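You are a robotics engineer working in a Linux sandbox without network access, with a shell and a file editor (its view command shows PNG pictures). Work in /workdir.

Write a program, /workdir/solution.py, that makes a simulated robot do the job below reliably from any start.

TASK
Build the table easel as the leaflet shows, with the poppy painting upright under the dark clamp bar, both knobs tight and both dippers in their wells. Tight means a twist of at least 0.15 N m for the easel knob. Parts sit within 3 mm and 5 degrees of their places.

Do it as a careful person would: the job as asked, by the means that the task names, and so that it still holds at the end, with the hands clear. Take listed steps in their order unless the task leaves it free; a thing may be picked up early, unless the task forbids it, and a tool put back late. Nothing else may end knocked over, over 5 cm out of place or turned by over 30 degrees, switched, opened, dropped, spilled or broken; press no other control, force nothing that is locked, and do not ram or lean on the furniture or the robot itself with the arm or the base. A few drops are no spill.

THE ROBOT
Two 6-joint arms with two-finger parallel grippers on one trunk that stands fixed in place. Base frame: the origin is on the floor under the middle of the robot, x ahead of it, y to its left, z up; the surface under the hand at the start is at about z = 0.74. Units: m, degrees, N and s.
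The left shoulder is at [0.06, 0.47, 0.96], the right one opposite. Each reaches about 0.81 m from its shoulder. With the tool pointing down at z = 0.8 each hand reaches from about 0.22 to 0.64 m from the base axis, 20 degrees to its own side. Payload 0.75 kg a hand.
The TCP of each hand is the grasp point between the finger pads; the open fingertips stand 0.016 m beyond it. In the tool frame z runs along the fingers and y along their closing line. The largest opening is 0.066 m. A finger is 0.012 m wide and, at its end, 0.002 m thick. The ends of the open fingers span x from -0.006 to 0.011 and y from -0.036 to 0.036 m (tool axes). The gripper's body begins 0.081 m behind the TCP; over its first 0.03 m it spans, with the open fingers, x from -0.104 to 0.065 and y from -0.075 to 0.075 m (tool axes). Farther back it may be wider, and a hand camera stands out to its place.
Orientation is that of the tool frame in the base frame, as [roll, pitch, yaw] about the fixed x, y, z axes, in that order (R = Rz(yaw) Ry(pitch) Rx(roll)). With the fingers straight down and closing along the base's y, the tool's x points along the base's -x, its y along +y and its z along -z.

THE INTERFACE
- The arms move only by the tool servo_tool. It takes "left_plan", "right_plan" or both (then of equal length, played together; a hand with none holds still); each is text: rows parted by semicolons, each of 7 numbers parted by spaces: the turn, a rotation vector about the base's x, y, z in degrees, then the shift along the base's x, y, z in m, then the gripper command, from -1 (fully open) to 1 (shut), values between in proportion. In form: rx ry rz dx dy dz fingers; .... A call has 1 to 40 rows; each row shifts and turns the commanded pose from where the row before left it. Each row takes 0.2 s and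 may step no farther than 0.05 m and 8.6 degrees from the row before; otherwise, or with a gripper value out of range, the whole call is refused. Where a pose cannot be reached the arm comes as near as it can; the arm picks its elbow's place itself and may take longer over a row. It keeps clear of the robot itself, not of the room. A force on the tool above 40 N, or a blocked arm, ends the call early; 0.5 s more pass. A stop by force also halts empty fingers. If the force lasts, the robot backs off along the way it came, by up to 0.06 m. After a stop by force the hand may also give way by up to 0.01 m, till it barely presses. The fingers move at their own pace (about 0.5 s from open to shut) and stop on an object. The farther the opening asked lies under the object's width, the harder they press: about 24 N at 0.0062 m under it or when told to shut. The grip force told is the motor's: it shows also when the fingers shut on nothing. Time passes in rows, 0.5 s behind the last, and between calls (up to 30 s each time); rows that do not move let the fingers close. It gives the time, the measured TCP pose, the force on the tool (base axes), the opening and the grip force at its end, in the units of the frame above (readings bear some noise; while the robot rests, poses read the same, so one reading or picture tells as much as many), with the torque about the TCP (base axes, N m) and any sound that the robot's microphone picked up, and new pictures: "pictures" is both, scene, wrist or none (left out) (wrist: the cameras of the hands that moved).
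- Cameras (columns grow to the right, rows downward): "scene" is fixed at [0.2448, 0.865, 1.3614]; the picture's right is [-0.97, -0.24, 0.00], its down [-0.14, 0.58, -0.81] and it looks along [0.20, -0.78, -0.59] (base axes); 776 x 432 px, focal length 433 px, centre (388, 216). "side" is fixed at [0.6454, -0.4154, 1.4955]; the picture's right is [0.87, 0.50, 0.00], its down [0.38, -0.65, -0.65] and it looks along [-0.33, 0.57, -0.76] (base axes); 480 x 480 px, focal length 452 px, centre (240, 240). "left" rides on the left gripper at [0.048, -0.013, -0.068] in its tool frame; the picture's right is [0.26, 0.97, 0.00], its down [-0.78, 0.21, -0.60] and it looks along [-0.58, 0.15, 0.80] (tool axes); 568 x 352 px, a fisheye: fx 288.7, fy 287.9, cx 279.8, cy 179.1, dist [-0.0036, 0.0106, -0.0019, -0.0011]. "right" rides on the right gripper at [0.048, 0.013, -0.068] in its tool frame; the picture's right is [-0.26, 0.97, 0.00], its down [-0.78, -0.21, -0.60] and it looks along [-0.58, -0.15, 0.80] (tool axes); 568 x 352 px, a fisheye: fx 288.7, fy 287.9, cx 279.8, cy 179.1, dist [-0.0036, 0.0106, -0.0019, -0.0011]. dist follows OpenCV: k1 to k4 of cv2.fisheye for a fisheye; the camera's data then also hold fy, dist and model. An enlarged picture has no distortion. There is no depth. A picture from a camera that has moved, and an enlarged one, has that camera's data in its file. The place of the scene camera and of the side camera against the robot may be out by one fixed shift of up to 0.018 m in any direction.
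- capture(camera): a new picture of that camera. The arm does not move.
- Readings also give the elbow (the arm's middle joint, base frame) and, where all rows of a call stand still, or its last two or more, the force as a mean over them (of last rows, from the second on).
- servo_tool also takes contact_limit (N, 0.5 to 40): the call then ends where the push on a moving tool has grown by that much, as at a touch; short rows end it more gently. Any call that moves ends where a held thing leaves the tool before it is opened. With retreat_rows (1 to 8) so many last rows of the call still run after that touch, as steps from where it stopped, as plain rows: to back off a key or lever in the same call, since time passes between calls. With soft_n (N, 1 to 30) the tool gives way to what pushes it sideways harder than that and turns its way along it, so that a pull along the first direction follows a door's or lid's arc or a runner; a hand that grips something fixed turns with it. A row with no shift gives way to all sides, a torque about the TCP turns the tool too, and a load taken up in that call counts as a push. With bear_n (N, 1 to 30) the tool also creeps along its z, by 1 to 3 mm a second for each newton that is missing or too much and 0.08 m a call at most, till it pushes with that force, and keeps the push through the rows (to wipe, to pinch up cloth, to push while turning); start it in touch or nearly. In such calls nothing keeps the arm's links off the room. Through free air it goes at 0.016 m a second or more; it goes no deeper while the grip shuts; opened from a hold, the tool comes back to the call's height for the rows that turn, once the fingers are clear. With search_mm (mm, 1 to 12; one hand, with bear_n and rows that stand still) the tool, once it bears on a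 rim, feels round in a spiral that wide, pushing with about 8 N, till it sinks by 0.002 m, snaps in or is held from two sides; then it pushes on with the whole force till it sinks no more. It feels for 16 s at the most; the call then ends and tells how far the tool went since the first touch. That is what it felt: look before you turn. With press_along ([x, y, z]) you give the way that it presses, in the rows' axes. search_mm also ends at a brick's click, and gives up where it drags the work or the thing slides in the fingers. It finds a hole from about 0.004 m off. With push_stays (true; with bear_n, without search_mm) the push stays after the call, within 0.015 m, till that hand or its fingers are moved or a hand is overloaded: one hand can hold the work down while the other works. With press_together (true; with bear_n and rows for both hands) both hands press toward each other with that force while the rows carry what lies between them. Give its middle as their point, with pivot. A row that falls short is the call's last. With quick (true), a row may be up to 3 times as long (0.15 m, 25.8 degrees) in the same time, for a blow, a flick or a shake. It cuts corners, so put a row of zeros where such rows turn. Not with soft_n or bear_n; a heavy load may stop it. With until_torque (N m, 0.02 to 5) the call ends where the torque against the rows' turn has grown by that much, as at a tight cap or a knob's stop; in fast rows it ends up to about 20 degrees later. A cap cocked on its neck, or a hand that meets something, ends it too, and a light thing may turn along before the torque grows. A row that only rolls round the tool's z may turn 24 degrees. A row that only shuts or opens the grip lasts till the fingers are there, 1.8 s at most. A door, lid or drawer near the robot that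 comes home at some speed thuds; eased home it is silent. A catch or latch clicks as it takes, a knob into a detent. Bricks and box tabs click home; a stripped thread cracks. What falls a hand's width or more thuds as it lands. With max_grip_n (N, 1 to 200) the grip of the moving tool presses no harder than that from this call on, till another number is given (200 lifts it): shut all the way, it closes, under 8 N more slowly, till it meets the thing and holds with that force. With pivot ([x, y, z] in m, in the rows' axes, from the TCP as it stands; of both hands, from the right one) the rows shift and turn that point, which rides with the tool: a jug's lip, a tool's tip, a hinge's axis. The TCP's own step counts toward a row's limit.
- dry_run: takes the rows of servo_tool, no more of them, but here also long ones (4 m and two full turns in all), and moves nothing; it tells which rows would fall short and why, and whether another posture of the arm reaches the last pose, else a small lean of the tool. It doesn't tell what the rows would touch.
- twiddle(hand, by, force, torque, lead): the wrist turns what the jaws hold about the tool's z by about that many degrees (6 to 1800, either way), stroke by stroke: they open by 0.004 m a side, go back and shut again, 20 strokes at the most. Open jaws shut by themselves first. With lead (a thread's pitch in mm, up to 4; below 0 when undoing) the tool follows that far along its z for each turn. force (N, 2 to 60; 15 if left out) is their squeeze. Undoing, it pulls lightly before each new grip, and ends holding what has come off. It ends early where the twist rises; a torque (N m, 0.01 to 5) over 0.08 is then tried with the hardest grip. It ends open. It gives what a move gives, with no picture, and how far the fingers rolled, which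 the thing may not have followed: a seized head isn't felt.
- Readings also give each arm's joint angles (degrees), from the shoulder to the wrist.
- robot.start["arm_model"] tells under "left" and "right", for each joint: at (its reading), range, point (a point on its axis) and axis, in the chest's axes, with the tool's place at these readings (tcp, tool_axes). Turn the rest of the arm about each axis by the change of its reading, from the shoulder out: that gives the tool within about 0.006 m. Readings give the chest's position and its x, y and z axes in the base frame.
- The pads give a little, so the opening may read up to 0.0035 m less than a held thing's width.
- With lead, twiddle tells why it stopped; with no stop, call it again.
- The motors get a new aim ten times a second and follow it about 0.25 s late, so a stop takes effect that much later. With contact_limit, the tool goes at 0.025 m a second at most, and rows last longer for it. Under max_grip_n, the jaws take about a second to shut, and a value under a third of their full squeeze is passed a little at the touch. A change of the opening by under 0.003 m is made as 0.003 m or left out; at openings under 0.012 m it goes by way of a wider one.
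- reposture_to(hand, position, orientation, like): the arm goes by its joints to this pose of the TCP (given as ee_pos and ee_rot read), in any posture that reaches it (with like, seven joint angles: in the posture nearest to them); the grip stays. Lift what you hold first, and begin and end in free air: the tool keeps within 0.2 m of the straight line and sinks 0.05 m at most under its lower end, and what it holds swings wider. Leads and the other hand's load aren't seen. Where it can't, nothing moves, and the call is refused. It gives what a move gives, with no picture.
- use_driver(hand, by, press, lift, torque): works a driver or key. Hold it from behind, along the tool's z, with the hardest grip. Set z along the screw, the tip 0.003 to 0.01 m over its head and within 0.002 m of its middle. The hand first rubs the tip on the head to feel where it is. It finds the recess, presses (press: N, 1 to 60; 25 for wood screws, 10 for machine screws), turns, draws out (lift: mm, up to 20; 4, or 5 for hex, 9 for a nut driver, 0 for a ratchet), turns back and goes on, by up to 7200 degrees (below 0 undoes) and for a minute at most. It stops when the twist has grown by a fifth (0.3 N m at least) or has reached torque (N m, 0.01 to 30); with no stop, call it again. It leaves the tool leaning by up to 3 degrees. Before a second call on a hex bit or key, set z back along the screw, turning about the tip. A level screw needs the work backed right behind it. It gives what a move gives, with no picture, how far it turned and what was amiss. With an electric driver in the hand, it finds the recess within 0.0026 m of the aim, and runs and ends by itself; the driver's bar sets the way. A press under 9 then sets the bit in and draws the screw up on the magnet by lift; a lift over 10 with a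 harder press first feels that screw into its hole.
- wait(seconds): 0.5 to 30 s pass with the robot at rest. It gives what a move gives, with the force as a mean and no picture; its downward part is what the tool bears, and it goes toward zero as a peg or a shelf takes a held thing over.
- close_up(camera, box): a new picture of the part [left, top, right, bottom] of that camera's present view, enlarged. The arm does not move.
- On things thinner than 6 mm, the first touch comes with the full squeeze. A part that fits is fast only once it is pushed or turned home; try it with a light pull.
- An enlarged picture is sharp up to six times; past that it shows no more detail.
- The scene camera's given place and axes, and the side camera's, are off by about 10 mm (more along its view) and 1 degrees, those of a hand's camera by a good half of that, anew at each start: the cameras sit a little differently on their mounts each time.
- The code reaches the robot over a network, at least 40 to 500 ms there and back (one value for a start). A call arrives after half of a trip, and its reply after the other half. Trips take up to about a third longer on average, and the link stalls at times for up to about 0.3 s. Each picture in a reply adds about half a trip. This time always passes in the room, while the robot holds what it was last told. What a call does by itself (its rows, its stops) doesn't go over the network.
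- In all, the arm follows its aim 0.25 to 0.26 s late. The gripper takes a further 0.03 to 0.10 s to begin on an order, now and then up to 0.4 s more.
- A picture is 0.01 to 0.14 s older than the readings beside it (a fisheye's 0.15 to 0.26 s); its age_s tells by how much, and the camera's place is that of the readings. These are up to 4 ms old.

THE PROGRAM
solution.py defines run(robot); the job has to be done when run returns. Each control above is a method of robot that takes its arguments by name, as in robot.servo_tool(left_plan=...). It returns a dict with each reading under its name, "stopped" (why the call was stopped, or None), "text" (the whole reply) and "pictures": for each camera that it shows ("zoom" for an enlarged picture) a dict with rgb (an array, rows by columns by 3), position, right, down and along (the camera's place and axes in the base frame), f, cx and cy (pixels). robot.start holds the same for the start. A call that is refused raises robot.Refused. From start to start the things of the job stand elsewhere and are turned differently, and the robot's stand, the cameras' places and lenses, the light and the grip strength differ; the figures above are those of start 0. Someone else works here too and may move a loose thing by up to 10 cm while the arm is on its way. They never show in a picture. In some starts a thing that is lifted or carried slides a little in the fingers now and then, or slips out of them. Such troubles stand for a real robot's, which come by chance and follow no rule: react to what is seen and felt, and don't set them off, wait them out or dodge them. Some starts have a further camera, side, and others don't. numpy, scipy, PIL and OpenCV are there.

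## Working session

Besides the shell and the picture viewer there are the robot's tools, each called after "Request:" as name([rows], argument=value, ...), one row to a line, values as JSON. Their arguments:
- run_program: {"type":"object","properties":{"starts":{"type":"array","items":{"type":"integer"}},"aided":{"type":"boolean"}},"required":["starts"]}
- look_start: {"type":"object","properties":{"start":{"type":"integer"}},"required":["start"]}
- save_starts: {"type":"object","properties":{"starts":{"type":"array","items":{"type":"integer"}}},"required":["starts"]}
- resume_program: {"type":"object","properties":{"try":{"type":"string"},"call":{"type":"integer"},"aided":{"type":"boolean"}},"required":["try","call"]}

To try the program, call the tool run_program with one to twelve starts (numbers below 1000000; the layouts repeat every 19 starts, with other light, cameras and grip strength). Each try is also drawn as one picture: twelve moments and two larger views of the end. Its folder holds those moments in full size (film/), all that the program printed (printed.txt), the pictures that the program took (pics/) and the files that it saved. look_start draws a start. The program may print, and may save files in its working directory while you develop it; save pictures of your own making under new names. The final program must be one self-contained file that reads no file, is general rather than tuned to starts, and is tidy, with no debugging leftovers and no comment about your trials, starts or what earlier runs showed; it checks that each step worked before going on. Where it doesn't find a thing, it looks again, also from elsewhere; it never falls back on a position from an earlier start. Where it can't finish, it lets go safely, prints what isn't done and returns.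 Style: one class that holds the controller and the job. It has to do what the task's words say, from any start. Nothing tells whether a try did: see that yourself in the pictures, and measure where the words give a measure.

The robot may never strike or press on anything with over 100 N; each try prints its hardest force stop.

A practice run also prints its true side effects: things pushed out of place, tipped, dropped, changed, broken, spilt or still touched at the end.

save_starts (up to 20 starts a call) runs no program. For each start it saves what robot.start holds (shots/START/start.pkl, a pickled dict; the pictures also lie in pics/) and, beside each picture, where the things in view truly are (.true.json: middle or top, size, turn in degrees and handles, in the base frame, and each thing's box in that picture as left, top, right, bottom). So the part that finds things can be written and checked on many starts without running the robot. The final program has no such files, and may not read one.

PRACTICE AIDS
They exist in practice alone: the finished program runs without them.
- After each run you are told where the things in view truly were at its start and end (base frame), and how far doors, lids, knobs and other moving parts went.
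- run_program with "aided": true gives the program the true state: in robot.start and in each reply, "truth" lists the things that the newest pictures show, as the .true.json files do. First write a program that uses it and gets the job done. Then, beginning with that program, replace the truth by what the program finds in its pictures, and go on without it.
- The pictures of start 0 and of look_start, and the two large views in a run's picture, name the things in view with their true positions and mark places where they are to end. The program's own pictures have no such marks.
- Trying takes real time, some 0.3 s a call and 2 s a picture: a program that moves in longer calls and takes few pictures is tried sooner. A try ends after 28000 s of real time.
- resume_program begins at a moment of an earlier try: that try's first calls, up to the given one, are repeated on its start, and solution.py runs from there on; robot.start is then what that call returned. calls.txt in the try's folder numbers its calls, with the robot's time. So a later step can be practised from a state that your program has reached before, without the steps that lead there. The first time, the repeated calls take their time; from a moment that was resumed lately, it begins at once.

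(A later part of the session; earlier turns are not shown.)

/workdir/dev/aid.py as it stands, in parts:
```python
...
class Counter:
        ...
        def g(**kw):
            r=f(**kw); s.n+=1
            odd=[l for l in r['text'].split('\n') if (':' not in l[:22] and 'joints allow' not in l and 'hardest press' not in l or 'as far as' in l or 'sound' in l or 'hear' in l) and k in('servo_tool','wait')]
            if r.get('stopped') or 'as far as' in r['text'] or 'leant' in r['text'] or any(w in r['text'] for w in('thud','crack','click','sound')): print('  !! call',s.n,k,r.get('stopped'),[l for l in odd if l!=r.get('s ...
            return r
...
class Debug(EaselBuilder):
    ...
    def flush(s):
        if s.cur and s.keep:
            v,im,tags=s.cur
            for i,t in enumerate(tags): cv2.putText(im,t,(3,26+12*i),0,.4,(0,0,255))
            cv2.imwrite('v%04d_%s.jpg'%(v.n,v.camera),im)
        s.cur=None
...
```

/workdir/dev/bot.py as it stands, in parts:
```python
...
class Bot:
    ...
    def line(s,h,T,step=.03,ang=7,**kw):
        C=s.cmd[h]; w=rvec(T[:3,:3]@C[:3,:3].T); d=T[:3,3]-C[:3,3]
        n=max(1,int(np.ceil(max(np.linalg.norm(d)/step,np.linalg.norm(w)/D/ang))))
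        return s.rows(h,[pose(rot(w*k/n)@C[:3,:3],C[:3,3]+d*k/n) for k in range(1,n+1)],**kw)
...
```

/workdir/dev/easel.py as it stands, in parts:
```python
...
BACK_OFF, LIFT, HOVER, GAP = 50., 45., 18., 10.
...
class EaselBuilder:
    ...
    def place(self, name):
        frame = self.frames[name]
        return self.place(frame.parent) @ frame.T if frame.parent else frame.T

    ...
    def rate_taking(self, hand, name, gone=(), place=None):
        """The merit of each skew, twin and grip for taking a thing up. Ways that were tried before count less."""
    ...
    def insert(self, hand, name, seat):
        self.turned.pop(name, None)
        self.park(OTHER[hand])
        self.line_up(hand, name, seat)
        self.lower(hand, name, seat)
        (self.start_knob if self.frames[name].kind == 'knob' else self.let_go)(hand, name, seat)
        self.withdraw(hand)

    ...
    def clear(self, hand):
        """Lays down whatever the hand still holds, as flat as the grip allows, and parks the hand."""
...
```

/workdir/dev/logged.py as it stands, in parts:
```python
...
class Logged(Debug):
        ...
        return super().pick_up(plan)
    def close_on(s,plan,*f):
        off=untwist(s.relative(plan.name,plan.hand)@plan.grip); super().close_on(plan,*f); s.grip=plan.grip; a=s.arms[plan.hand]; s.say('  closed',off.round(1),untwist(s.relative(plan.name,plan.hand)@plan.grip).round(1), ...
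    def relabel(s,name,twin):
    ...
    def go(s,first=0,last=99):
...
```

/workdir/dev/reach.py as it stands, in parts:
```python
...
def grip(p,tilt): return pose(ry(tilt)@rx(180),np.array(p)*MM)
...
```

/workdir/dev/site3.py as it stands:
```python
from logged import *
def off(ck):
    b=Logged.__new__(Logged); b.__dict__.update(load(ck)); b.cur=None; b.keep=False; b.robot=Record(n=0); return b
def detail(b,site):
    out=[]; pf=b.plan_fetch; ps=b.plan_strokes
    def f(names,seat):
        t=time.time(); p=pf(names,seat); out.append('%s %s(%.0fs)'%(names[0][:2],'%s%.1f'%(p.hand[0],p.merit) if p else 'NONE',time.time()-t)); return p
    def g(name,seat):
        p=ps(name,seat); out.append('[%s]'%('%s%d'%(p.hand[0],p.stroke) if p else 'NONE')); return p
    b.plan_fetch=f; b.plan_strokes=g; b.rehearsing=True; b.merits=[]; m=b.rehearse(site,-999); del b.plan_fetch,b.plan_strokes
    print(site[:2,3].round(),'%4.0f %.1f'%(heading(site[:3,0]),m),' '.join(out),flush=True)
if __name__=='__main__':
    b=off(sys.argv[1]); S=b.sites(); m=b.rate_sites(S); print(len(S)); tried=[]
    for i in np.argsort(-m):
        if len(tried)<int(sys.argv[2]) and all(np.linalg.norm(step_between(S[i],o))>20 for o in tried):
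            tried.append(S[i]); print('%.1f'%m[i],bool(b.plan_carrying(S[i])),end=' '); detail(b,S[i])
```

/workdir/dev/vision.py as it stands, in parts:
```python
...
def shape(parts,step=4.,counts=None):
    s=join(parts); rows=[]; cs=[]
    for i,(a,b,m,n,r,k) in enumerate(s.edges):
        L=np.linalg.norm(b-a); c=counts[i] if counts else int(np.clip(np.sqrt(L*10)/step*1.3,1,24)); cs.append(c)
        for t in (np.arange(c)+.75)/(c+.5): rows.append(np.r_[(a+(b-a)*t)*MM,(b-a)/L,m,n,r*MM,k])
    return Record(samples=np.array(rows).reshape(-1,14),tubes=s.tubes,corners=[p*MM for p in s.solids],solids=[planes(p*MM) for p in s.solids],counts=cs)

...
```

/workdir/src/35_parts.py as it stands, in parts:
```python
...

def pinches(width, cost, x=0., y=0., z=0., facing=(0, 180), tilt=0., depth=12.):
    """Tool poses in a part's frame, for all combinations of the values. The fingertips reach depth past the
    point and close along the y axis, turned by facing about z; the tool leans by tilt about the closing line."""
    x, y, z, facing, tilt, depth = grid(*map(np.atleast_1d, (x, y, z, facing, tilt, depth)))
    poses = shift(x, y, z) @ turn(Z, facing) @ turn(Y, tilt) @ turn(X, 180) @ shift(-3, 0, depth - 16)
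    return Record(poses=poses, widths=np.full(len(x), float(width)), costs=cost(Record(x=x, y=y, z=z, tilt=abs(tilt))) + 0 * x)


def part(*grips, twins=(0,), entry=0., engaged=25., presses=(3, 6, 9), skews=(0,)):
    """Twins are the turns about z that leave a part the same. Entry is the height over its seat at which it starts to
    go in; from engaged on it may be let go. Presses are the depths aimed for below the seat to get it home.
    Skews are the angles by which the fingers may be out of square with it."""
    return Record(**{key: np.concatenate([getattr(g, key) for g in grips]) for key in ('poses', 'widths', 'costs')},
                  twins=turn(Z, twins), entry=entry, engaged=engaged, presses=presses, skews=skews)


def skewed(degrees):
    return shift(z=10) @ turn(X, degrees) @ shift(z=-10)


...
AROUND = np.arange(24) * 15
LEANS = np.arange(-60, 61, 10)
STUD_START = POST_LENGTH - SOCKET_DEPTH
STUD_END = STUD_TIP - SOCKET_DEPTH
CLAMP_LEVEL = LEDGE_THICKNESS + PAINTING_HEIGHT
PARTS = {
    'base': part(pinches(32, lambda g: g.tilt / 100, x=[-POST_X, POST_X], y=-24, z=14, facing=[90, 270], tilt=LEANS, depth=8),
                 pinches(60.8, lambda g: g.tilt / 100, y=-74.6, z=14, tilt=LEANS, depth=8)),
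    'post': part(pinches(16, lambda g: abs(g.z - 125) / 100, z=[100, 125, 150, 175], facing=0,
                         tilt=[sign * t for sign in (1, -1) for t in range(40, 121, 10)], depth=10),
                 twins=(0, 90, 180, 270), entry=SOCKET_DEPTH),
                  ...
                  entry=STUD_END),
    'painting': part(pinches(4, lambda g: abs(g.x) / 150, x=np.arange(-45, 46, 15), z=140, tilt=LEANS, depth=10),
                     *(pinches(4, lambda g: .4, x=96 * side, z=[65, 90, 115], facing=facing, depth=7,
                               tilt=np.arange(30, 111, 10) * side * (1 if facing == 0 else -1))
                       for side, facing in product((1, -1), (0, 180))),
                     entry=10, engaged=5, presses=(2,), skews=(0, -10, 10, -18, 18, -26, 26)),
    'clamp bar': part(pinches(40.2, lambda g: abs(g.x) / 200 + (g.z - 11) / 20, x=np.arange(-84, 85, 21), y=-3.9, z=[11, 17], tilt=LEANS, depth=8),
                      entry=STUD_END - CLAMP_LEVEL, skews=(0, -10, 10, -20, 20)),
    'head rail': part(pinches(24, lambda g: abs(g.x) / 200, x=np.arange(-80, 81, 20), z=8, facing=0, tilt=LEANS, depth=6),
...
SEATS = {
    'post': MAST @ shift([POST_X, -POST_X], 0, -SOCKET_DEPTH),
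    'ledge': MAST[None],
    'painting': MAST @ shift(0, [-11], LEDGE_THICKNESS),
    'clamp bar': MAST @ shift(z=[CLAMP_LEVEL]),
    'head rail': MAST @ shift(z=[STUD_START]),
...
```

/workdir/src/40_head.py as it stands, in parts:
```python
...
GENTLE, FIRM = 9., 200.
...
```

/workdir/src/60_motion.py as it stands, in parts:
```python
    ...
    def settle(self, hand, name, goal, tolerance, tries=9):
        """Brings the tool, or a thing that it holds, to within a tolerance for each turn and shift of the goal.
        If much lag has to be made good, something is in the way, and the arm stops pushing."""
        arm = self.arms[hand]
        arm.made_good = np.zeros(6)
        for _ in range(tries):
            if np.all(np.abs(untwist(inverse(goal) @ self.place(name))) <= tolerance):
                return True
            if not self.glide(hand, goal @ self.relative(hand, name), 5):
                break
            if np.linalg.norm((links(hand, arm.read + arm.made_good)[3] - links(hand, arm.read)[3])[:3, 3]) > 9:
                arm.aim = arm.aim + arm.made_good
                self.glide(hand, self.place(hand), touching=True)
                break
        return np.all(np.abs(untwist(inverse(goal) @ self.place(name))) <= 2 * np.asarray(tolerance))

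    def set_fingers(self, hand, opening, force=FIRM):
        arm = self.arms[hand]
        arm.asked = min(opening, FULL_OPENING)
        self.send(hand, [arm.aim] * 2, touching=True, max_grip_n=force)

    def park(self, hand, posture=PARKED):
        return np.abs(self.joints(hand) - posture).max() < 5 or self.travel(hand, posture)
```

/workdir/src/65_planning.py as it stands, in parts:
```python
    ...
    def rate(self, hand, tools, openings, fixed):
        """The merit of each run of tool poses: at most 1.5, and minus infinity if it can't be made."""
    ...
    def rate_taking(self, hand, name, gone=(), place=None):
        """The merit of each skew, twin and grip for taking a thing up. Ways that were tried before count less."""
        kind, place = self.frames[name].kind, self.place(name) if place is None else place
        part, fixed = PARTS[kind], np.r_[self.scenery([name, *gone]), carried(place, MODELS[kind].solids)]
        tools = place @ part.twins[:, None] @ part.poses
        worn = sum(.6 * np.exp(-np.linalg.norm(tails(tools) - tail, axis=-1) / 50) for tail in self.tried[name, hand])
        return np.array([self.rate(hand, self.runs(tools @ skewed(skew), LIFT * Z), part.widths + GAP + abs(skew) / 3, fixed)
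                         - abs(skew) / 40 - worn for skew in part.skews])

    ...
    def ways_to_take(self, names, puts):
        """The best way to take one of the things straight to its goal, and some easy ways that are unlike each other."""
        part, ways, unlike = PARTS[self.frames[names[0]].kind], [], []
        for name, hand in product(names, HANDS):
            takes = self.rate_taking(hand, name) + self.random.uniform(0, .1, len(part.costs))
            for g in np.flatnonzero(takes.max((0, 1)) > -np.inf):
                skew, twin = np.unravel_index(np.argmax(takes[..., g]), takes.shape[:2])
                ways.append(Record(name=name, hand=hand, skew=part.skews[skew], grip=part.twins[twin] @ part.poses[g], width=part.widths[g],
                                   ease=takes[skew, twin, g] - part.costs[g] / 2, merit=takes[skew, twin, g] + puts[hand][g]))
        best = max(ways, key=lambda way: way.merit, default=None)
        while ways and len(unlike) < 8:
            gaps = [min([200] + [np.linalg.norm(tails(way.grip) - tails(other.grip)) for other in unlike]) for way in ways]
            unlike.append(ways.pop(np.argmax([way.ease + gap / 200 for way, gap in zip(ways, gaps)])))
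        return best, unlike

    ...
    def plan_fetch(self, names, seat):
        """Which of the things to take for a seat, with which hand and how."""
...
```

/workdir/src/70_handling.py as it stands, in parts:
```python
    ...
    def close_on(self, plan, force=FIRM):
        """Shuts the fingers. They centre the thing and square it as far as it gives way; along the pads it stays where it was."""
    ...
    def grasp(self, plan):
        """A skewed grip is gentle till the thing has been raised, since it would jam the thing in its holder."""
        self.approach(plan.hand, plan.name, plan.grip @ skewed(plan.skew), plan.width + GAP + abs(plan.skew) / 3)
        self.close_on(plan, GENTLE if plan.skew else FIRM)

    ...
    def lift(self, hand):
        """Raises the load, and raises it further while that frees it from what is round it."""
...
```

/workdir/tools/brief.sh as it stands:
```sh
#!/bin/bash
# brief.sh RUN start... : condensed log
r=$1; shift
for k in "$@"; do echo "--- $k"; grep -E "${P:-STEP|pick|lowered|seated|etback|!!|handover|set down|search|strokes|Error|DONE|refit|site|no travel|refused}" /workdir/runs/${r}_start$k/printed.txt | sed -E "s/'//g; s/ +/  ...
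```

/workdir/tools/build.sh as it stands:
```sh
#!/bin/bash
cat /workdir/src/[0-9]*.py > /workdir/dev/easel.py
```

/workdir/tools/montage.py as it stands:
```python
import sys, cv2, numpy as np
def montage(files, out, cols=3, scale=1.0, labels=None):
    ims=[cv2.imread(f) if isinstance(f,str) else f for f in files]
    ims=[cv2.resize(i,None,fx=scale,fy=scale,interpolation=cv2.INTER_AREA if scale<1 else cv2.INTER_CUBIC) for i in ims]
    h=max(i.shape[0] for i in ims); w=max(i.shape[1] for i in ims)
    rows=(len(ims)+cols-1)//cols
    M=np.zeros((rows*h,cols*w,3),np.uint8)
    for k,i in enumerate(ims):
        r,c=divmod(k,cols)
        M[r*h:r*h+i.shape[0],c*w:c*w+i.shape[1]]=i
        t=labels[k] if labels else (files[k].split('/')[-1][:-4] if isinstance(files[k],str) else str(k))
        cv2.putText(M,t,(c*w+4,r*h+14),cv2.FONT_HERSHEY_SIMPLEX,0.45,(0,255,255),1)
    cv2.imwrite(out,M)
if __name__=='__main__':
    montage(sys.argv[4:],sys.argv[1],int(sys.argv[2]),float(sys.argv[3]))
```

```bash
cd /workdir && grep -n "GENTLE\|FIRM\|\.skewed\|set_fingers" src/*.py dev/logged.py | cut -c1-170; grep -h -A4 "pick clamp.*skew -\?[12]" runs/03[3]_start*/printed.txt runs/02[7-9]_start*/printed.txt | cut -c1-150 | head -40
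```

```text
src/40_head.py:12:GENTLE, FIRM = 9., 200.
src/60_motion.py:177:    def set_fingers(self, hand, opening, force=FIRM):
src/67_survey.py:19:            self.set_fingers(hand, FULL_OPENING)
src/67_survey.py:88:                self.set_fingers(hand, opening)
src/70_handling.py:52:        if arm.skewed:
src/70_handling.py:53:            return self.close_on(arm.skewed)
src/70_handling.py:61:    def close_on(self, plan, force=FIRM):
src/70_handling.py:65:        self.set_fingers(hand, 0, force)
src/70_handling.py:67:        arm.skewed = plan if force < FIRM or skew and arm.opening > plan.width + 1 else None
src/70_handling.py:69:            self.set_fingers(hand, plan.width + GAP + skew / 3)
src/70_handling.py:82:        self.set_fingers(hand, arm.width + GAP)
src/70_handling.py:92:        self.set_fingers(hand, opening)
src/70_handling.py:110:        self.close_on(plan, GENTLE if plan.skew else FIRM)
src/70_handling.py:122:            if rise < LIFT and not self.arms[hand].skewed and (here > 26 or there < here + 3):
src/80_fitting.py:186:        self.set_fingers(hand, 0)
[453] pick clamp bar right skew -20 merit 0.92 [39. -4. 19.] [ 0. -0. -1.]
[464]   closed [19.9  0.  -0.   0.1  3.3 -0.7] [19.3 -0.2  0.1  0.2  3.4 -2.7] 42.9 marks 53
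[472]   closed [19.3 -0.2  0.1  0.2  3.4 -2.7] [ 2.9 -0.2  0.   0.2  0.5 -2.7] 40.0 marks None
[472]   load meas [ 2.9 -0.2  0.   0.2  0.5 -2.7] blur 11.2 40.0
[475]   load meas [ 5.4 21.4 -0.8 -3.8  1.1 -3.5] blur 1.2 40.0
--
[479] pick clamp bar right skew 10 merit 2.39 [-28.  -4.  15.] [ 0.64 -0.   -0.77]
[492]       settle right True 5 made good 10.4 [ 0.3 -0.2 -0.1  0.1 -0.8 -2.2]
[495]   closed [-10.3   0.2   0.1  -0.1  -0.9   2.4] [-6.   0.9  0.4  5.9 -2.  -2.3] 41.0 marks 23
[499]   closed [-6.   0.9  0.4  5.9 -2.  -2.3] [-0.9 -4.2 -0.5  6.9 -0.4 -1. ] 39.6 marks 24
[499]   load meas [-0.9 -4.2 -0.5  6.9 -0.4 -1. ] blur 2.2 39.6
--
[476] pick clamp bar right skew 20 merit 0.02 [-39.  -4.  25.] [-0.64 -0.   -0.77]
[488]   closed [-20.1   0.1   0.3   0.2  -3.5   0.9] [-19.4  -0.1   0.8   0.1  -4.    1.1] 45.0 marks 40
[492]   closed [-19.4  -0.1   0.8   0.1  -4.    1.1] [-1.1 -4.9 -1.7  0.  -0.5 -1.8] 39.5 marks 33
[492]   load meas [-1.1 -4.9 -1.7  0.  -0.5 -1.8] blur 2.1 39.5
[495]   load kept [-1.1 -4.9 -1.7  0.  -0.5 -1.8] blur 2.6 39.5
--
[364] pick clamp bar right skew -20 merit 1.02 [88. -4. 18.] [-0.17  0.   -0.98]
[376]   closed [19.81 -0.09 -0.08  0.61  3.72 -0.46] 41.0
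[381]   load True [  2.3 -16.2   1.5   5.9   1.1  -5.2] blur 1.5 39.6
[381] handover right [-7. -4. 16.] [ 0.5  -0.   -0.87]
[384]   load True [ -1.1 -21.1   0.9   6.6  -0.   -5.4] blur 6.5 39.4
--
[358] pick clamp bar right skew 10 merit 2.51 [-7. -4. 16.] [ 0.5  -0.   -0.87]
Setback: the clamp bar is not where it was seen
[376]    unregistered scene 376
[382]    unregistered side 382
[382] search ['right board', 'clamp bar', 'dipper 1', 'dipper 2']
--
[397] pick clamp bar right skew 10 merit 2.14 [-27.  -4.  17.] [ 0.34 -0.   -0.94]
[411]   closed [-10.     0.05  -0.09  -0.47  -2.    -0.04] 40.6
[414]   load True [-6.9 -0.8 -0.7  2.5 -1.9 -3.5] blur 2.2 40.3
[418]   load True [-6.2 -1.2 -0.6  3.2 -1.9 -3.8] blur 2.0 40.2
[420]   load True [-5.9 -1.2 -0.5  3.2 -1.9 -3.7] blur 2.0 40.2
--
[368] pick clamp bar right skew -20 merit -0.04 [-67.  -4.  18.] [ 0.17 -0.   -0.98]
Setback: the clamp bar is not where it was seen
[387]    unregistered scene 387
[393] search ['right board', 'clamp bar', 'dipper 1', 'dipper 2']
```

```bash
cd /workdir && python3 - <<'E'
import sys; sys.path.insert(0,'tools'); from sub import sub
sub('40_head.py',"GENTLE, FIRM = 9., 200.\n","")
sub('60_motion.py',"""    def set_fingers(self, hand, opening, force=FIRM):""","""    def set_fingers(self, hand, opening):""")
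sub('60_motion.py',"touching=True, max_grip_n=force)","touching=True)")
sub('70_handling.py',"def close_on(self, plan, force=FIRM):","def close_on(self, plan, lightly=False):")
sub('70_handling.py',"self.set_fingers(hand, 0, force)","self.set_fingers(hand, plan.width - .8 if lightly else 0)")
sub('70_handling.py',"plan if force < FIRM or skew","plan if lightly or skew")
sub('70_handling.py',"self.close_on(plan, GENTLE if plan.skew else FIRM)","self.close_on(plan, lightly=plan.skew != 0)")
sub('70_handling.py',"A skewed grip is gentle till","A skewed grip is light till")
sub('35_parts.py',"x=np.arange(-45, 46, 15), z=140, tilt=LEANS, depth=10)","x=np.arange(-45, 46, 15), z=145, tilt=LEANS, depth=7)")
sub('35_parts.py',"skews=(0, -10, 10, -18, 18, -26, 26)","skews=(0, -10, 10, -16, 16, -22, 22)")
E
tools/build.sh; cat > dev/exp_p.py <<'E'
from logged import *
def trial(robot,ck,skew,g=(5,145)):
    b=Logged(robot,ck); part=PARTS['painting']; b.tried.clear(); part.skews=(skew,)
    t=b.rate_taking('right','painting')[0,0]
    k=np.argmax(np.where(t>-9,-np.abs(part.poses[:,0,3]-g[0])-np.abs(part.poses[:,2,3]-g[1])+20*t,-999))
    plan=Record(name='painting',hand='right',skew=skew,grip=part.poses[k],width=4.,merit=t[k])
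    try:
        b.park('left'); b.grasp(plan); print(b.reply['right_grasp_force']); b.lift('right'); print(b.reply['right_grasp_force'])
    except RuntimeError as e: print('SETBACK',e)
    b.flush()
E
cat > solution.py <<'E'
import sys; sys.path.insert(0,'/workdir/dev')
from exp_p import *
def run(robot):
    trial(robot,'/workdir/runs/033_start54/ck_s8.pk',-26)
E
```

```text
(no output)
```

Request:
resume_program(try="033_start54", call=298)

```text
start 54: the program crashed; ended at 527 s after 15 calls; force stops 0; side effects: none; picture: runs/037_start54/film.png
truly, at the start (base frame, m): easel base middle [0.593, -0.058, 0.773], turned -91.0 degrees; easel post middle [0.556, 0.304, 0.773], turned -90.0 degrees; water dipper middle [0.438, -0.225, 0.769], turned -46.0 degrees; easel post middle [0.557, 0.254, 0.773], turned -90.0 degrees; water dipper middle [0.451, -0.361, 0.769], turned -85.0 degrees; easel ledge middle [0.52, -0.31, 0.776], turned -85.0 degrees; poppy painting middle [0.696, -0.295, 0.824], turned -85.0 degrees; easel clamp bar middle [0.598, -0.303, 0.771], turned -85.0 degrees; easel head rail middle [0.557, 0.194, 0.772], turned 0.0 degrees; easel knob middle [0.524, 0.149, 0.758], turned 75.0 degrees; easel knob middle [0.667, 0.127, 0.758], turned -90.0 degrees; easel parts board middle [0.562, -0.306, 0.759], turned -85.0 degrees; easel parts board middle [0.557, 0.214, 0.752], turned -90.0 degrees
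truly, at the end (base frame, m): easel base middle [0.46, -0.017, 0.773], turned 0.0 degrees; easel post middle [0.535, 0.013, 0.896], turned -90.0 degrees; water dipper middle [0.438, -0.225, 0.769], turned -46.0 degrees; easel post middle [0.385, 0.013, 0.896], turned 180.0 degrees; water dipper middle [0.451, -0.361, 0.769], turned -85.0 degrees; easel ledge middle [0.46, -0.01, 0.815], turned 0.0 degrees; poppy painting middle [0.696, -0.295, 0.824], turned -85.0 degrees; easel clamp bar middle [0.598, -0.303, 0.771], turned -85.0 degrees; easel head rail middle [0.557, 0.194, 0.772], turned 0.0 degrees; easel knob middle [0.524, 0.149, 0.758], turned 75.0 degrees; easel knob middle [0.667, 0.127, 0.758], turned -90.0 degrees; easel parts board middle [0.562, -0.306, 0.759], turned -85.0 degrees; red painting shirt middle [0.712, -0.587, 0.762], its own corners (two of the hem, then the upper outer ends) [[0.692, -0.629, 0.741], [0.726, -0.594, 0.762], [0.645, -0.671, 0.743], [0.786, -0.619, 0.741]], the middle of its top edge [0.634, -0.487, 0.744], 24% lying open; easel leaflet middle [0.884, -0.032, 0.873], turned -97.0 degrees
[307]       settle right True 5 made good 9.5 [-0.1  0.2 -0.3  0.6  0.  -0.2]
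[313]       settle right False 4 made good 12.4 [-0.  -0.1 -0.1 -1.5  0.3  3.2]
Traceback (most recent call last):
  File "solution.py", line 4, in run
    trial(robot,'/workdir/runs/033_start54/ck_s8.pk',-26)
    ~~~~~^^^^^^^^^^^^^^^^^^^^^^^^^^^^^^^^^^^^^^^^^^^^^^^^
  File "/workdir/dev/exp_p.py", line 8, in trial
    b.park('left'); b.grasp(plan); print(b.reply['right_grasp_force']); b.lift('right'); print(b.reply['right_grasp_force'])
                    ~~~~~~~^^^^^^
  File "/workdir/dev/easel.py", line 1683, in grasp
    self.close_on(plan, lightly=plan.skew != 0)
    ~~~~~~~~~~~~~^^^^^^^^^^^^^^^^^^^^^^^^^^^^^^
TypeError: Logged.close_on() got an unexpected keyword argument 'lightly'
```

```bash
cd /workdir && sed -i 's/def close_on(s,plan,\*f):/def close_on(s,plan,*f,**k):/; s/super().close_on(plan,\*f)/super().close_on(plan,*f,**k)/' dev/logged.py && grep -n close_on dev/logged.py | cut -c1-120
```

```text
34:    def close_on(s,plan,*f,**k):
35:        off=untwist(s.relative(plan.name,plan.hand)@plan.grip); super().close_on(plan,*f,**k); s.grip=plan.grip; a=s.
```

Request:
resume_program(try="033_start54", call=298)

```text
start 54: the program ran to its end; ended at 546 s after 34 calls; force stops 0; side effects: easel painting is still touched; picture: runs/038_start54/film.png
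truly, at the start (base frame, m): easel base middle [0.593, -0.058, 0.773], turned -91.0 degrees; easel post middle [0.556, 0.304, 0.773], turned -90.0 degrees; water dipper middle [0.438, -0.225, 0.769], turned -46.0 degrees; easel post middle [0.557, 0.254, 0.773], turned -90.0 degrees; water dipper middle [0.451, -0.361, 0.769], turned -85.0 degrees; easel ledge middle [0.52, -0.31, 0.776], turned -85.0 degrees; poppy painting middle [0.696, -0.295, 0.824], turned -85.0 degrees; easel clamp bar middle [0.598, -0.303, 0.771], turned -85.0 degrees; easel head rail middle [0.557, 0.194, 0.772], turned 0.0 degrees; easel knob middle [0.524, 0.149, 0.758], turned 75.0 degrees; easel knob middle [0.667, 0.127, 0.758], turned -90.0 degrees; easel parts board middle [0.562, -0.306, 0.759], turned -85.0 degrees; easel parts board middle [0.557, 0.214, 0.752], turned -90.0 degrees
truly, at the end (base frame, m): easel base middle [0.46, -0.017, 0.773], turned 0.0 degrees; easel post middle [0.535, 0.013, 0.896], turned -90.0 degrees; water dipper middle [0.471, -0.206, 0.769], turned -53.0 degrees; easel post middle [0.385, 0.013, 0.896], turned 180.0 degrees; water dipper middle [0.468, -0.342, 0.769], turned -92.0 degrees; easel ledge middle [0.46, -0.01, 0.815], turned 0.0 degrees; poppy painting middle [0.73, -0.299, 0.922], turned -98.0 degrees; easel clamp bar middle [0.613, -0.302, 0.771], turned -92.0 degrees; easel head rail middle [0.557, 0.194, 0.772], turned 0.0 degrees; easel knob middle [0.524, 0.149, 0.758], turned 75.0 degrees; easel knob middle [0.667, 0.127, 0.758], turned -90.0 degrees; easel parts board middle [0.585, -0.301, 0.759], turned -92.0 degrees; easel leaflet middle [0.884, -0.032, 0.873], turned -97.0 degrees; red painting shirt middle [0.712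, -0.587, 0.762], its own corners (two of the hem, then the upper outer ends) [[0.692, -0.629, 0.741], [0.726, -0.594, 0.762], [0.645, -0.671, 0.743], [0.786, -0.619, 0.741]], the middle of its top edge [0.634, -0.487, 0.744], 24% lying open
[307]       settle right True 5 made good 9.3 [-0.   0.1 -0.4 -0.3  0.1 -0.5]
[312]       settle right True 3 made good 9.1 [-0.3 -0.3 -0.5  0.7  1.4  2.6]
[317]   closed [26.3  0.4  0.5 -0.8  3.  -1.6] [24.7  0.2  1.5 -1.4  4.  -0.3] 9.5 marks 19
22.9
[323]   closed [24.7  0.2  1.5 -1.4  4.  -0.3] [16.9 -0.4  2.1 -1.6  2.5  0.4] 6.5 marks 16
[323]   load meas [16.9 -0.4  2.1 -1.6  2.5  0.4] blur 1.9 6.5
[329]   closed [16.9 -0.4  2.1 -1.6  2.5  0.4] [-0.3 -2.6 -0.1 -1.2 -0.   0.2] 3.1 marks 20
[329]   load meas [-0.3 -2.6 -0.1 -1.2 -0.   0.2] blur 1.6 3.1
[332]   load kept [-0.3 -2.6 -0.1 -1.2 -0.   0.2] blur 4.1 3.1
33.2
```

```bash
cd /workdir && ls runs/038_start54/*.jpg runs/036_start54/*.jpg; python3 tools/montage.py view/m.png 3 1.0 runs/038_start54/v03{17,21,23,27,29}*.jpg runs/036_start54/v033*.jpg
```

```text
runs/036_start54/v0302_right.jpg
runs/036_start54/v0308_right.jpg
runs/036_start54/v0315_right.jpg
runs/036_start54/v0317_side.jpg
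runs/036_start54/v0329_right.jpg
runs/036_start54/v0331_side.jpg
runs/038_start54/v0302_right.jpg
runs/038_start54/v0309_right.jpg
runs/038_start54/v0315_right.jpg
runs/038_start54/v0317_side.jpg
runs/038_start54/v0321_right.jpg
runs/038_start54/v0323_side.jpg
runs/038_start54/v0327_right.jpg
runs/038_start54/v0329_side.jpg
runs/038_start54/v0332_right.jpg
```

View /workdir/view/m.png

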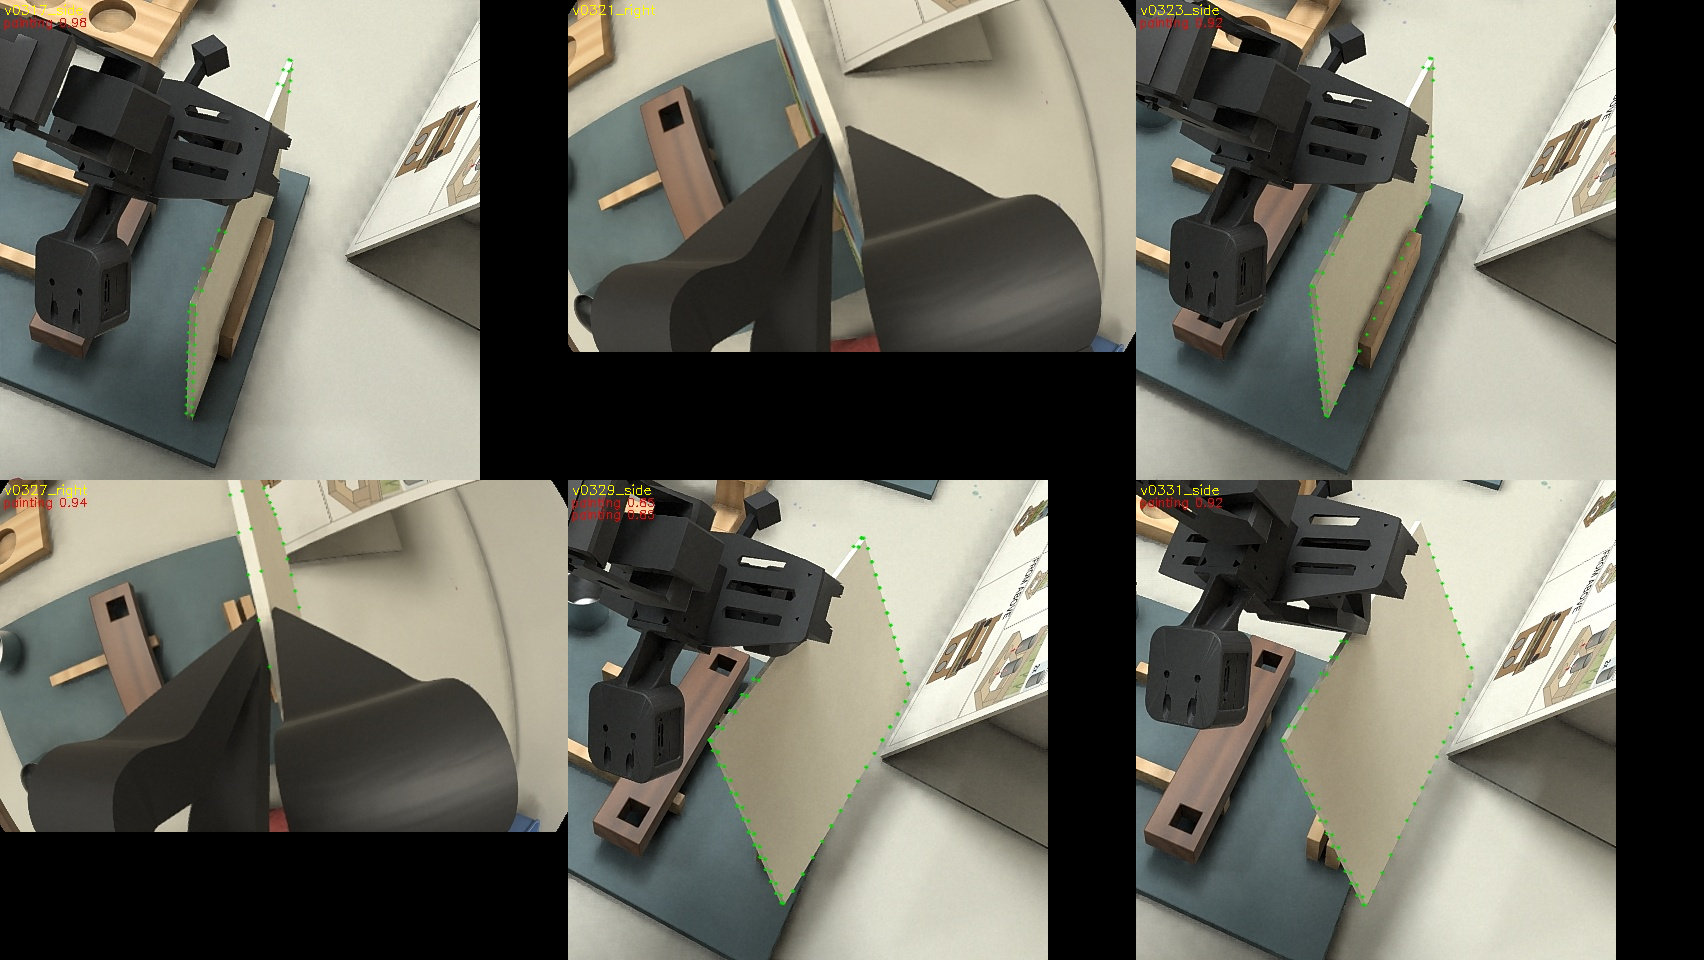

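```bash
cd /workdir && python3 - <<'E'
import sys; sys.path.insert(0,'tools'); from sub import sub
sub('35_parts.py',"facing=(0, 180), tilt=0., depth=12.):","facing=(0, 180), tilt=0., depth=12., skew=0):")
sub('35_parts.py','''the tool leans by tilt about the closing line."""''','''the tool leans by tilt about the closing line.
    Skew is the greatest angle by which the fingers may be out of square with the part as they take it up."""''')
sub('35_parts.py',"""    return Record(poses=poses, widths=np.full(len(x), float(width)), costs=cost(Record(x=x, y=y, z=z, tilt=abs(tilt))) + 0 * x)""",
"""    return Record(poses=poses, widths=width + 0. * x, skews=skew + 0 * x, costs=cost(Record(x=x, z=z, tilt=abs(tilt))) + 0 * x)""")
sub('35_parts.py',", presses=(3, 6, 9), skews=(0,)):",", presses=(3, 6, 9)):")
sub('35_parts.py','''to get it home.
    Skews are the angles by which the fingers may be out of square with it."""''','''to get it home."""''')
sub('35_parts.py',"('poses', 'widths', 'costs')},","('poses', 'widths', 'skews', 'costs')},")
sub('35_parts.py',"presses=presses, skews=skews)","presses=presses)")
sub('35_parts.py',"LEANS = np.arange(-60, 61, 10)\n","LEANS = np.arange(-60, 61, 10)\nSKEWS = (0, -10, 10, -16, 16, -22, 22)\n")
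sub('35_parts.py',"x=np.arange(-45, 46, 15), z=145, tilt=LEANS, depth=7),","""x=np.arange(-45, 46, 15), z=140, tilt=LEANS, depth=10, skew=10),
                     pinches(4, lambda g: abs(g.x) / 150 + .3, x=np.arange(-40, 41, 20), z=147, tilt=LEANS, depth=6, skew=22),""")
sub('35_parts.py',"facing=facing, depth=7,\n","facing=facing, depth=7, skew=22,\n")
sub('35_parts.py',", presses=(2,), skews=(0, -10, 10, -16, 16, -22, 22))",", presses=(2,))")
sub('35_parts.py',"""z=[11, 17], tilt=LEANS, depth=8),
                      entry=STUD_END - CLAMP_LEVEL, skews=(0, -10, 10, -20, 20)),""","""z=[11, 17],
                              tilt=LEANS, depth=8, skew=22), entry=STUD_END - CLAMP_LEVEL),""")
sub('65_planning.py',"""        return np.array([self.rate(hand, self.runs(tools @ skewed(skew), LIFT * Z), part.widths + GAP + abs(skew) / 3, fixed)
                         - abs(skew) / 40 - worn for skew in part.skews])""","""        merits = np.full((len(SKEWS),) + tools.shape[:2], -np.inf)
        for merit, skew in zip(merits, SKEWS):
            able = part.skews >= abs(skew)
            if able.any():
                runs = self.runs(tools[:, able] @ skewed(skew), LIFT * Z)
                merit[:, able] = self.rate(hand, runs, part.widths[able] + GAP + abs(skew) / 3, fixed) - abs(skew) / 40
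        return merits - worn""")
sub('65_planning.py',"skew=part.skews[skew]","skew=SKEWS[skew]")
E
grep -n "skews" src/*.py | cut -c1-140; tools/build.sh; cat > dev/p1.py <<'E'
from site3 import *
for r in sys.argv[1:]:
    b=off('/workdir/runs/%s/ck_s8.pk'%r); b.tried.clear(); t=time.time()
    p=b.plan_fetch(['painting'],b.place('base')@SEATS['painting'][0]); print(r,p and (p.hand,p.skew,p.grip[:3,3].round(),p.grip[:3,2],'%.2f'%p.merit),'%.0fs'%(time.time()-t))
E
cd dev && python3 p1.py 033_start54 033_start55 033_start52 033_start51 033_start47 033_start44 027_start1 027_start2 027_start5; cd ..
cat > solution.py <<'E'
import sys; sys.path.insert(0,'/workdir/dev')
from logged import *
def run(robot):
    Logged(robot,'/workdir/runs/033_start54/ck_s8.pk').go(9,10)
E
```

```text
src/35_parts.py:9:    return Record(poses=poses, widths=width + 0. * x, skews=skew + 0 * x, costs=cost(Record(x=x, z=z, tilt=abs(tilt))) + 0
src/35_parts.py:15:    return Record(**{key: np.concatenate([getattr(g, key) for g in grips]) for key in ('poses', 'widths', 'skews', 'costs
src/65_planning.py:55:            able = part.skews >= abs(skew)
033_start54 ('right', -22, array([  9.,  -0., 153.]), array([-0.64,  0.  , -0.77]), '0.07') 1s
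033_start55 ('right', 22, array([ 14.,   0., 155.]), array([ 0.34, -0.  , -0.94]), '1.32') 0s
033_start52 ('right', 10, array([102.,   0., 122.]), array([-0.87, -0.  , -0.5 ]), '0.97') 1s
033_start51 ('right', -10, array([105.,  -0.,  93.]), array([-0.77,  0.  , -0.64]), '0.96') 1s
033_start47 ('right', 0, array([102.,   0., 122.]), array([-0.87, -0.  , -0.5 ]), '1.36') 1s
033_start44 ('right', 0, array([ 34.,   0., 146.]), array([-0.87, -0.  , -0.5 ]), '1.48') 1s
027_start1 ('right', 16, array([102.,   0., 122.]), array([-0.87, -0.  , -0.5 ]), '0.87') 1s
027_start2 ('right', -16, array([105.,  -0., 117.]), array([-0.87,  0.  , -0.5 ]), '0.55') 1s
027_start5 ('right', 10, array([102.,   0., 122.]), array([-0.87, -0.  , -0.5 ]), '0.98') 1s
```

Request:
resume_program(try="033_start54", call=298)

```text
start 54: the program ran to its end; ended at 795 s after 207 calls; force stops 0; side effects: none; picture: runs/039_start54/film.png
truly, at the start (base frame, m): easel base middle [0.593, -0.058, 0.773], turned -91.0 degrees; easel post middle [0.556, 0.304, 0.773], turned -90.0 degrees; water dipper middle [0.438, -0.225, 0.769], turned -46.0 degrees; easel post middle [0.557, 0.254, 0.773], turned -90.0 degrees; water dipper middle [0.451, -0.361, 0.769], turned -85.0 degrees; easel ledge middle [0.52, -0.31, 0.776], turned -85.0 degrees; poppy painting middle [0.696, -0.295, 0.824], turned -85.0 degrees; easel clamp bar middle [0.598, -0.303, 0.771], turned -85.0 degrees; easel head rail middle [0.557, 0.194, 0.772], turned 0.0 degrees; easel knob middle [0.524, 0.149, 0.758], turned 75.0 degrees; easel knob middle [0.667, 0.127, 0.758], turned -90.0 degrees; easel parts board middle [0.562, -0.306, 0.759], turned -85.0 degrees; easel parts board middle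 [0.557, 0.214, 0.752], turned -90.0 degrees
truly, at the end (base frame, m): easel base middle [0.46, -0.017, 0.773], turned 0.0 degrees; easel post middle [0.535, 0.012, 0.896], turned -90.0 degrees; water dipper middle [0.455, -0.208, 0.769], turned -51.0 degrees; easel post middle [0.385, 0.013, 0.896], turned 180.0 degrees; water dipper middle [0.456, -0.344, 0.769], turned -90.0 degrees; easel ledge middle [0.461, -0.01, 0.815], turned 0.0 degrees; poppy painting middle [0.46, 0.001, 0.893], turned 0.0 degrees; easel clamp bar middle [0.461, 0.023, 0.971], turned 0.0 degrees; easel head rail middle [0.557, 0.194, 0.772], turned 0.0 degrees; easel knob middle [0.524, 0.149, 0.758], turned 75.0 degrees; easel knob middle [0.667, 0.127, 0.758], turned -90.0 degrees
1  1.4 -0.1 -0.5] [-0.4  0.  -0.2  1.2 -0.1 -1.1] 39.1 marks 38
[417]   load kept [-0.4  0.  -0.2  1.2 -0.1 -1.1] blur 2.0 39.1
[417] handover right [-26.  -4.  18.] [ 0.87  0.   -0.5 ]
[420]   load kept [-0.4  0.  -0.2  1.2 -0.1 -1.1] blur 2.2 39.1
[428]       settle left True 4 made good 7.6 [-0.   0.2  0.1 -0.6  0.1 -0.2]
[435]       settle left False 3 made good 9.1 [ 0.1 -0.2 -0.  -3.2 -1.6 -1.2]
[440]   closed [-0.1  0.3  0.1  2.9  1.5  1. ] [-0.   0.6 -0.1  4.   0.2  0.8] 39.1 marks None
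[447]   load meas [-0.   0.7 -0.2  3.7  0.2  0.8] blur 1.8 39.1
[452]   load meas [-0.2  0.7 -0.3  3.6  0.2  1. ] blur 2.1 39.1
[456]   load meas [-0.3  0.6 -0.3  3.7  0.1  0.9] blur 2.2 39.1
[459]   inspect True [0.46 0.28 0.38 0.86 1.11 0.48]
[462]   inspect True [0.42 0.24 0.34 0.78 0.98 0.45]
[466]   load meas [-0.3  0.7 -0.2  3.3  0.4  0.6] blur 1.5 39.1
[478]       came 16 [-0.5 -0.1 -0.2  0.3 -0.6  2.5]
[479]       slid 60 [-0.4 -0.2 -0.2 -0.2  0.6  2.9] [0.2, -0.5, 2.4]
[480]       slid 53 [-0.6 -0.6 -0.1  0.8 -0.3  6.5] [-1.1, 1.9, 0.7]
[484]   load meas [-0.3  0.7 -0.2  3.3  0.4  0.4] blur 1.9 39.1
[485]       slid 44 [-0.5 -0.1 -0.6 -0.5 -0.8  2.2] [-0.3, -1.0, 2.8]
[486]       slid 35 [-0.4 -0.3 -0.4  1.4 -0.8  3.6] [-2.3, 3.9, 0.0]
[487]       slid 25 [-0.2 -0.3 -0.4 -0.4  0.2  1. ] [1.5, -0.9, 2.1]
[491]   load meas [-0.4  0.5 -0.3  3.5  0.3  0.4] blur 2.0 39.1
[492]       slid -1 [-0.5 -0.4 -0.6 -0.6  0.5  1.5] [0.2, 0.7, 2.5]
[496]   load meas [-0.7  0.1 -0.4  3.5  0.3 -0. ] blur 2.0 39.1
[497]       slid -3 [-0.2 -0.5 -0.3 -0.7  0.8  3.6] [-4.1, 6.6, -0.1]
[497]   lowered [-0.2 -0.5 -0.3 -0.7  0.8  0.6] [-4.1, 6.6, -0.1]
[504]   inspect True [0.48 0.29 0.36 0.34 0.44 0.56]
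[504]   seated True [-1.3  0.1  0.   0.1  0.2  0.5]
== s10 call 504 t=788 cpu=10
ALL DONE
```

```bash
cd /workdir && head -40 runs/039_start54/printed.txt | cut -c1-170
```

```text
[298] STEP 9 fitting the painting
[298] pick painting right skew -22 merit 0.07 [  9.  -0. 153.] [-0.64  0.   -0.77]
[305]       settle right True 3 made good 8.8 [-0.1  0.1 -0.1  0.9  0.7 -1.9]
[313]   closed [22.2 -0.1 -0.1 -0.3  3.3  2.1] [21.8  0.3  1.8 -0.4  2.9  2.7] 7.8 marks 21
[319]   closed [21.8  0.3  1.8 -0.4  2.9  2.7] [ 0.4 -4.1  0.4 -0.2 -0.4  4.5] 3.1 marks 18
[319]   load meas [ 0.4 -4.1  0.4 -0.2 -0.4  4.5] blur 2.2 3.1
[322]   load kept [ 0.4 -4.1  0.4 -0.2 -0.4  4.5] blur 5.3 3.1
[325]   load kept [ 0.4 -4.1  0.4 -0.2 -0.4  4.5] blur 7.2 3.1
[325] handover right [-98.  -0. 124.] [ 0.5   0.   -0.87]
[330]   load MOVEDmeas [-0.1 -3.9  0.1 -0.5 -0.3  3.7] blur 1.9 3.1
[349]   closed [-0.1 -0.1  0.1 -1.8 -0.2 -1.8] [-0.3 -0.5 -0.7 -2.8  0.  -2.6] 3.1 marks 24
[358]   load MOVEDmeas [ 0.3 -0.2 -0.6 -3.3  0.2 -2.6] blur 1.7 3.1
[365]   load MOVEDmeas [ 0.6 -0.1 -0.2 -3.9  0.3 -2. ] blur 1.6 3.1
[367]   load kept [ 0.6 -0.1 -0.2 -3.9  0.3 -2. ] blur 4.2 3.1
[370]   inspect True [0.32 0.32 0.36 0.48 0.58 0.57]
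[373]   inspect True [0.29 0.25 0.33 0.36 0.4  0.47]
[376]   load kept [ 0.6 -0.  -0.2 -4.1  0.3 -2.8] blur 2.4 3.1
[388]       came 15 [-0.1 -0.2 -0.1  0.8  0.1  3.2]
[389]       slid 7 [-0.1 -0.   0.  -0.9 -0.  -1.6] [0.6, -2.2, 2.0]
[390]       slid -1 [-0.2 -0.2 -0.3  0.  -0.5  1.6] [-0.2, -1.5, 8.3]
[396]   load MOVEDmeas [-0.1  0.3 -0.1 -4.   0.1 -2.1] blur 1.6 3.1
[396]   lowered [ 0.4 -0.1 -0.1  0.2  0.8 -0.3] [-0.9, -0.4, 9.1]
[403]   inspect True [0.37 0.29 0.33 0.62 0.47 0.86]
[403]   seated True [-0.5 -0.1  0.1  0.9  0.2  0.3]
== s9 call 403 t=646 cpu=4
[403] STEP 10 fitting the clamp bar
[403] pick clamp bar right skew 0 merit 1.47 [ 4. -4. 18.] [-0.17  0.   -0.98]
[414]   closed [-0.1  0.  -0.1  1.4 -0.1 -0.5] [-0.4  0.  -0.2  1.2 -0.1 -1.1] 39.1 marks 38
[417]   load kept [-0.4  0.  -0.2  1.2 -0.1 -1.1] blur 2.0 39.1
[417] handover right [-26.  -4.  18.] [ 0.87  0.   -0.5 ]
[420]   load kept [-0.4  0.  -0.2  1.2 -0.1 -1.1] blur 2.2 39.1
[428]       settle left True 4 made good 7.6 [-0.   0.2  0.1 -0.6  0.1 -0.2]
[435]       settle left False 3 made good 9.1 [ 0.1 -0.2 -0.  -3.2 -1.6 -1.2]
[440]   closed [-0.1  0.3  0.1  2.9  1.5  1. ] [-0.   0.6 -0.1  4.   0.2  0.8] 39.1 marks None
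[447]   load meas [-0.   0.7 -0.2  3.7  0.2  0.8] blur 1.8 39.1
[452]   load meas [-0.2  0.7 -0.3  3.6  0.2  1. ] blur 2.1 39.1
[456]   load meas [-0.3  0.6 -0.3  3.7  0.1  0.9] blur 2.2 39.1
[459]   inspect True [0.46 0.28 0.38 0.86 1.11 0.48]
[462]   inspect True [0.42 0.24 0.34 0.78 0.98 0.45]
[466]   load meas [-0.3  0.7 -0.2  3.3  0.4  0.6] blur 1.5 39.1
```

```bash
cd /workdir && N=70 W=190 tools/brief.sh 033 44; grep -n "!!" runs/033_start5[02]/printed.txt | cut -c1-200
```

```text
--- 44
[0] STEP 0 finding the parts
[38] search all
[54] searched; lost set()
[54] STEP 1 clearing the dipper 1 away
[54] STEP 2 clearing the dipper 2 away
[54] STEP 3 clearing the knob 1 away
[54] STEP 4 clearing the knob 2 away
[54] STEP 5 standing the base
[54] site [454. 22.] 0 [-59.4, -27.0, -27.5, -27.6, -10.3, -10.8, -12.9, -13.4, -12.9, -13.9, -27.9, -20.2, -10.9, -12.4, -12.1] cpu 128
[54] pick base left skew 0 merit 1.50 [-75. -27. 22.] [ 0. -0. -1.]
[74] set down [454. 22. 740.] 0
 !! call 75 servo_tool stopped in row 7 (left hand): the force on the tool passed its limit at 40 N 
 !! call 77 servo_tool stopped in row 15 (left hand): the force on the tool passed its limit at 40 N 
[78] no travel left [ 39. 66. 32. 1. 85. -143.] [ 55. 57. 47. 0. 75. -35.] [22. 30.]
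Setback: the left arm found no clear way
[91] search []
[91] searched; lost set()
[91] set down [454. 22. 740.] 0
 !! call 92 servo_tool stopped in row 8 (left hand): the force on the tool passed its limit at 40 N 
 !! call 94 servo_tool stopped in row 12 (left hand): the force on the tool passed its limit at 40 N 
[95] no travel left [ 41. 66. 32. 1. 86. -131.] [ 55. 57. 47. 0. 75. -35.] [12. 30.]
Setback: the left arm found no clear way
[108] search []
[108] searched; lost set()
[108] set down [454. 22. 740.] 0
 !! call 109 servo_tool stopped in row 8 (left hand): the force on the tool passed its limit at 40 N 
 !! call 111 servo_tool stopped in row 12 (left hand): the force on the tool passed its limit at 40 N 
[112] no travel left [ 43. 66. 33. 1. 86. -120.] [ 55. 57. 47. 0. 75. -35.] [10. 30.]
Setback: the left arm found no clear way
[125] search []
[125] searched; lost set()
[125] set down [454. 22. 740.] 0
[136] STEP 6 fitting the post
[136] pick post 1 left skew 0 merit 2.93 [ -0. 6. 128.] [ 0. -1. -0.]
[188] lowered [-0.2 -0.9 0.1 4.5 -1.2 -1.2] [-4.3, 6.6, 5.2]
[195] seated True [ 0. 0. -0.1 0.1 0.1 -0. ]
[195] STEP 7 fitting the post
[195] pick post 2 left skew 0 merit 2.85 [ -0. 5. 129.] [ 0. -0.98 -0.17]
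[240] lowered [-0.3 0.1 -0.2 0.1 -0.8 -1.6] [-5.3, 3.5, 4.6]
[247] seated True [-0. 0. 0. 0. 0. 0.2]
[247] STEP 8 fitting the ledge
[247] pick ledge right skew 0 merit 1.03 [ 6. -7. 14.] [-0.34 0. -0.94]
[265] handover right [-106. -7. 15.] [ 0.77 0. -0.64]
[325] lowered [-0.1 -0.1 -0.8 -1.6 -0.9 1. ] [-1.2, 4.3, 3.9]
[332] seated True [ 0.1 0.1 -0.3 -0.1 0.4 0.4]
[332] STEP 9 fitting the painting
[332] pick painting right skew 0 merit 1.50 [ 34. 0. 146.] [-0.87 -0. -0.5 ]
[365] handover right [ -5. 0. 145.] [ 0.34 -0. -0.94]
[446] lowered [ 1.5 0.9 0.8 -0.8 4.1 0.2] [-0.3, 0.1, 6.7]
[453] seated True [-0.5 0.3 0. 0.4 0.2 0.6]
[453] STEP 10 fitting the clamp bar
[453] pick clamp bar right skew -20 merit 0.92 [39. -4. 19.] [ 0. -0. -1.]
[478] handover right [-26. -4. 18.] [ 0.87 0. -0.5 ]
[537] lowered [-0.5 -0.5 -0.5 0.7 -2.7 0.7] [-0.9, 1.1, 6.3]
[544] seated True [-1.2 -0.2 0.1 0.2 0.1 -1. ]
[544] STEP 11 fitting the head rail
[544] pick head rail left skew 0 merit 2.88 [-6. -0. 17.] [ 0.77 0. -0.64]
[593] lowered [-0.3 -0.2 -0.2 0.8 -1.1 0.5] [-0.3, -0.1, 7.2]
[600] seated True [ 0.7 -0.3 -0.3 0.4 -0.2 0.2]
[600] STEP 12 fitting the knob
[600] pick knob 2 left skew 0 merit 1.62 [-0. 1. 20.] [ 0.17 -0.62 -0.77]
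[661] lowered [-1.1 -0.7 -0.8 1.5 -1.1 5.9] [1.3, -0.4, 7.9]
[668] strokes left 105 lean 40 -2.09 90
[861] seated True [ 0.1 -0. -0. 0. -0.2 0.2]
[861] STEP 13 fitting the knob
[861] pick knob 1 left skew 0 merit 2.00 [-0. 0. 20.] [-0.5 -0. -0.87]
[901] lowered [ 0.4 -0.7 -0.2 0.5 0.3 7. ] [-1.2, 2.6, 8.6]
[908] strokes left 210 lean 0 -0.25 180
Setback: the knob 1 did not get tight
[994] search [base, left board]
runs/033_start50/printed.txt:35:  !! call 82 servo_tool stopped in row 1 (right hand): the force on the tool passed its limit at 40 N (the readings are from after the stop); the commanded pose is now 
runs/033_start52/printed.txt:35:  !! call 84 servo_tool stopped in row 2 (left hand): the force on the tool passed its limit at 40 N (the readings are from after the stop); the commanded pose is now t
```

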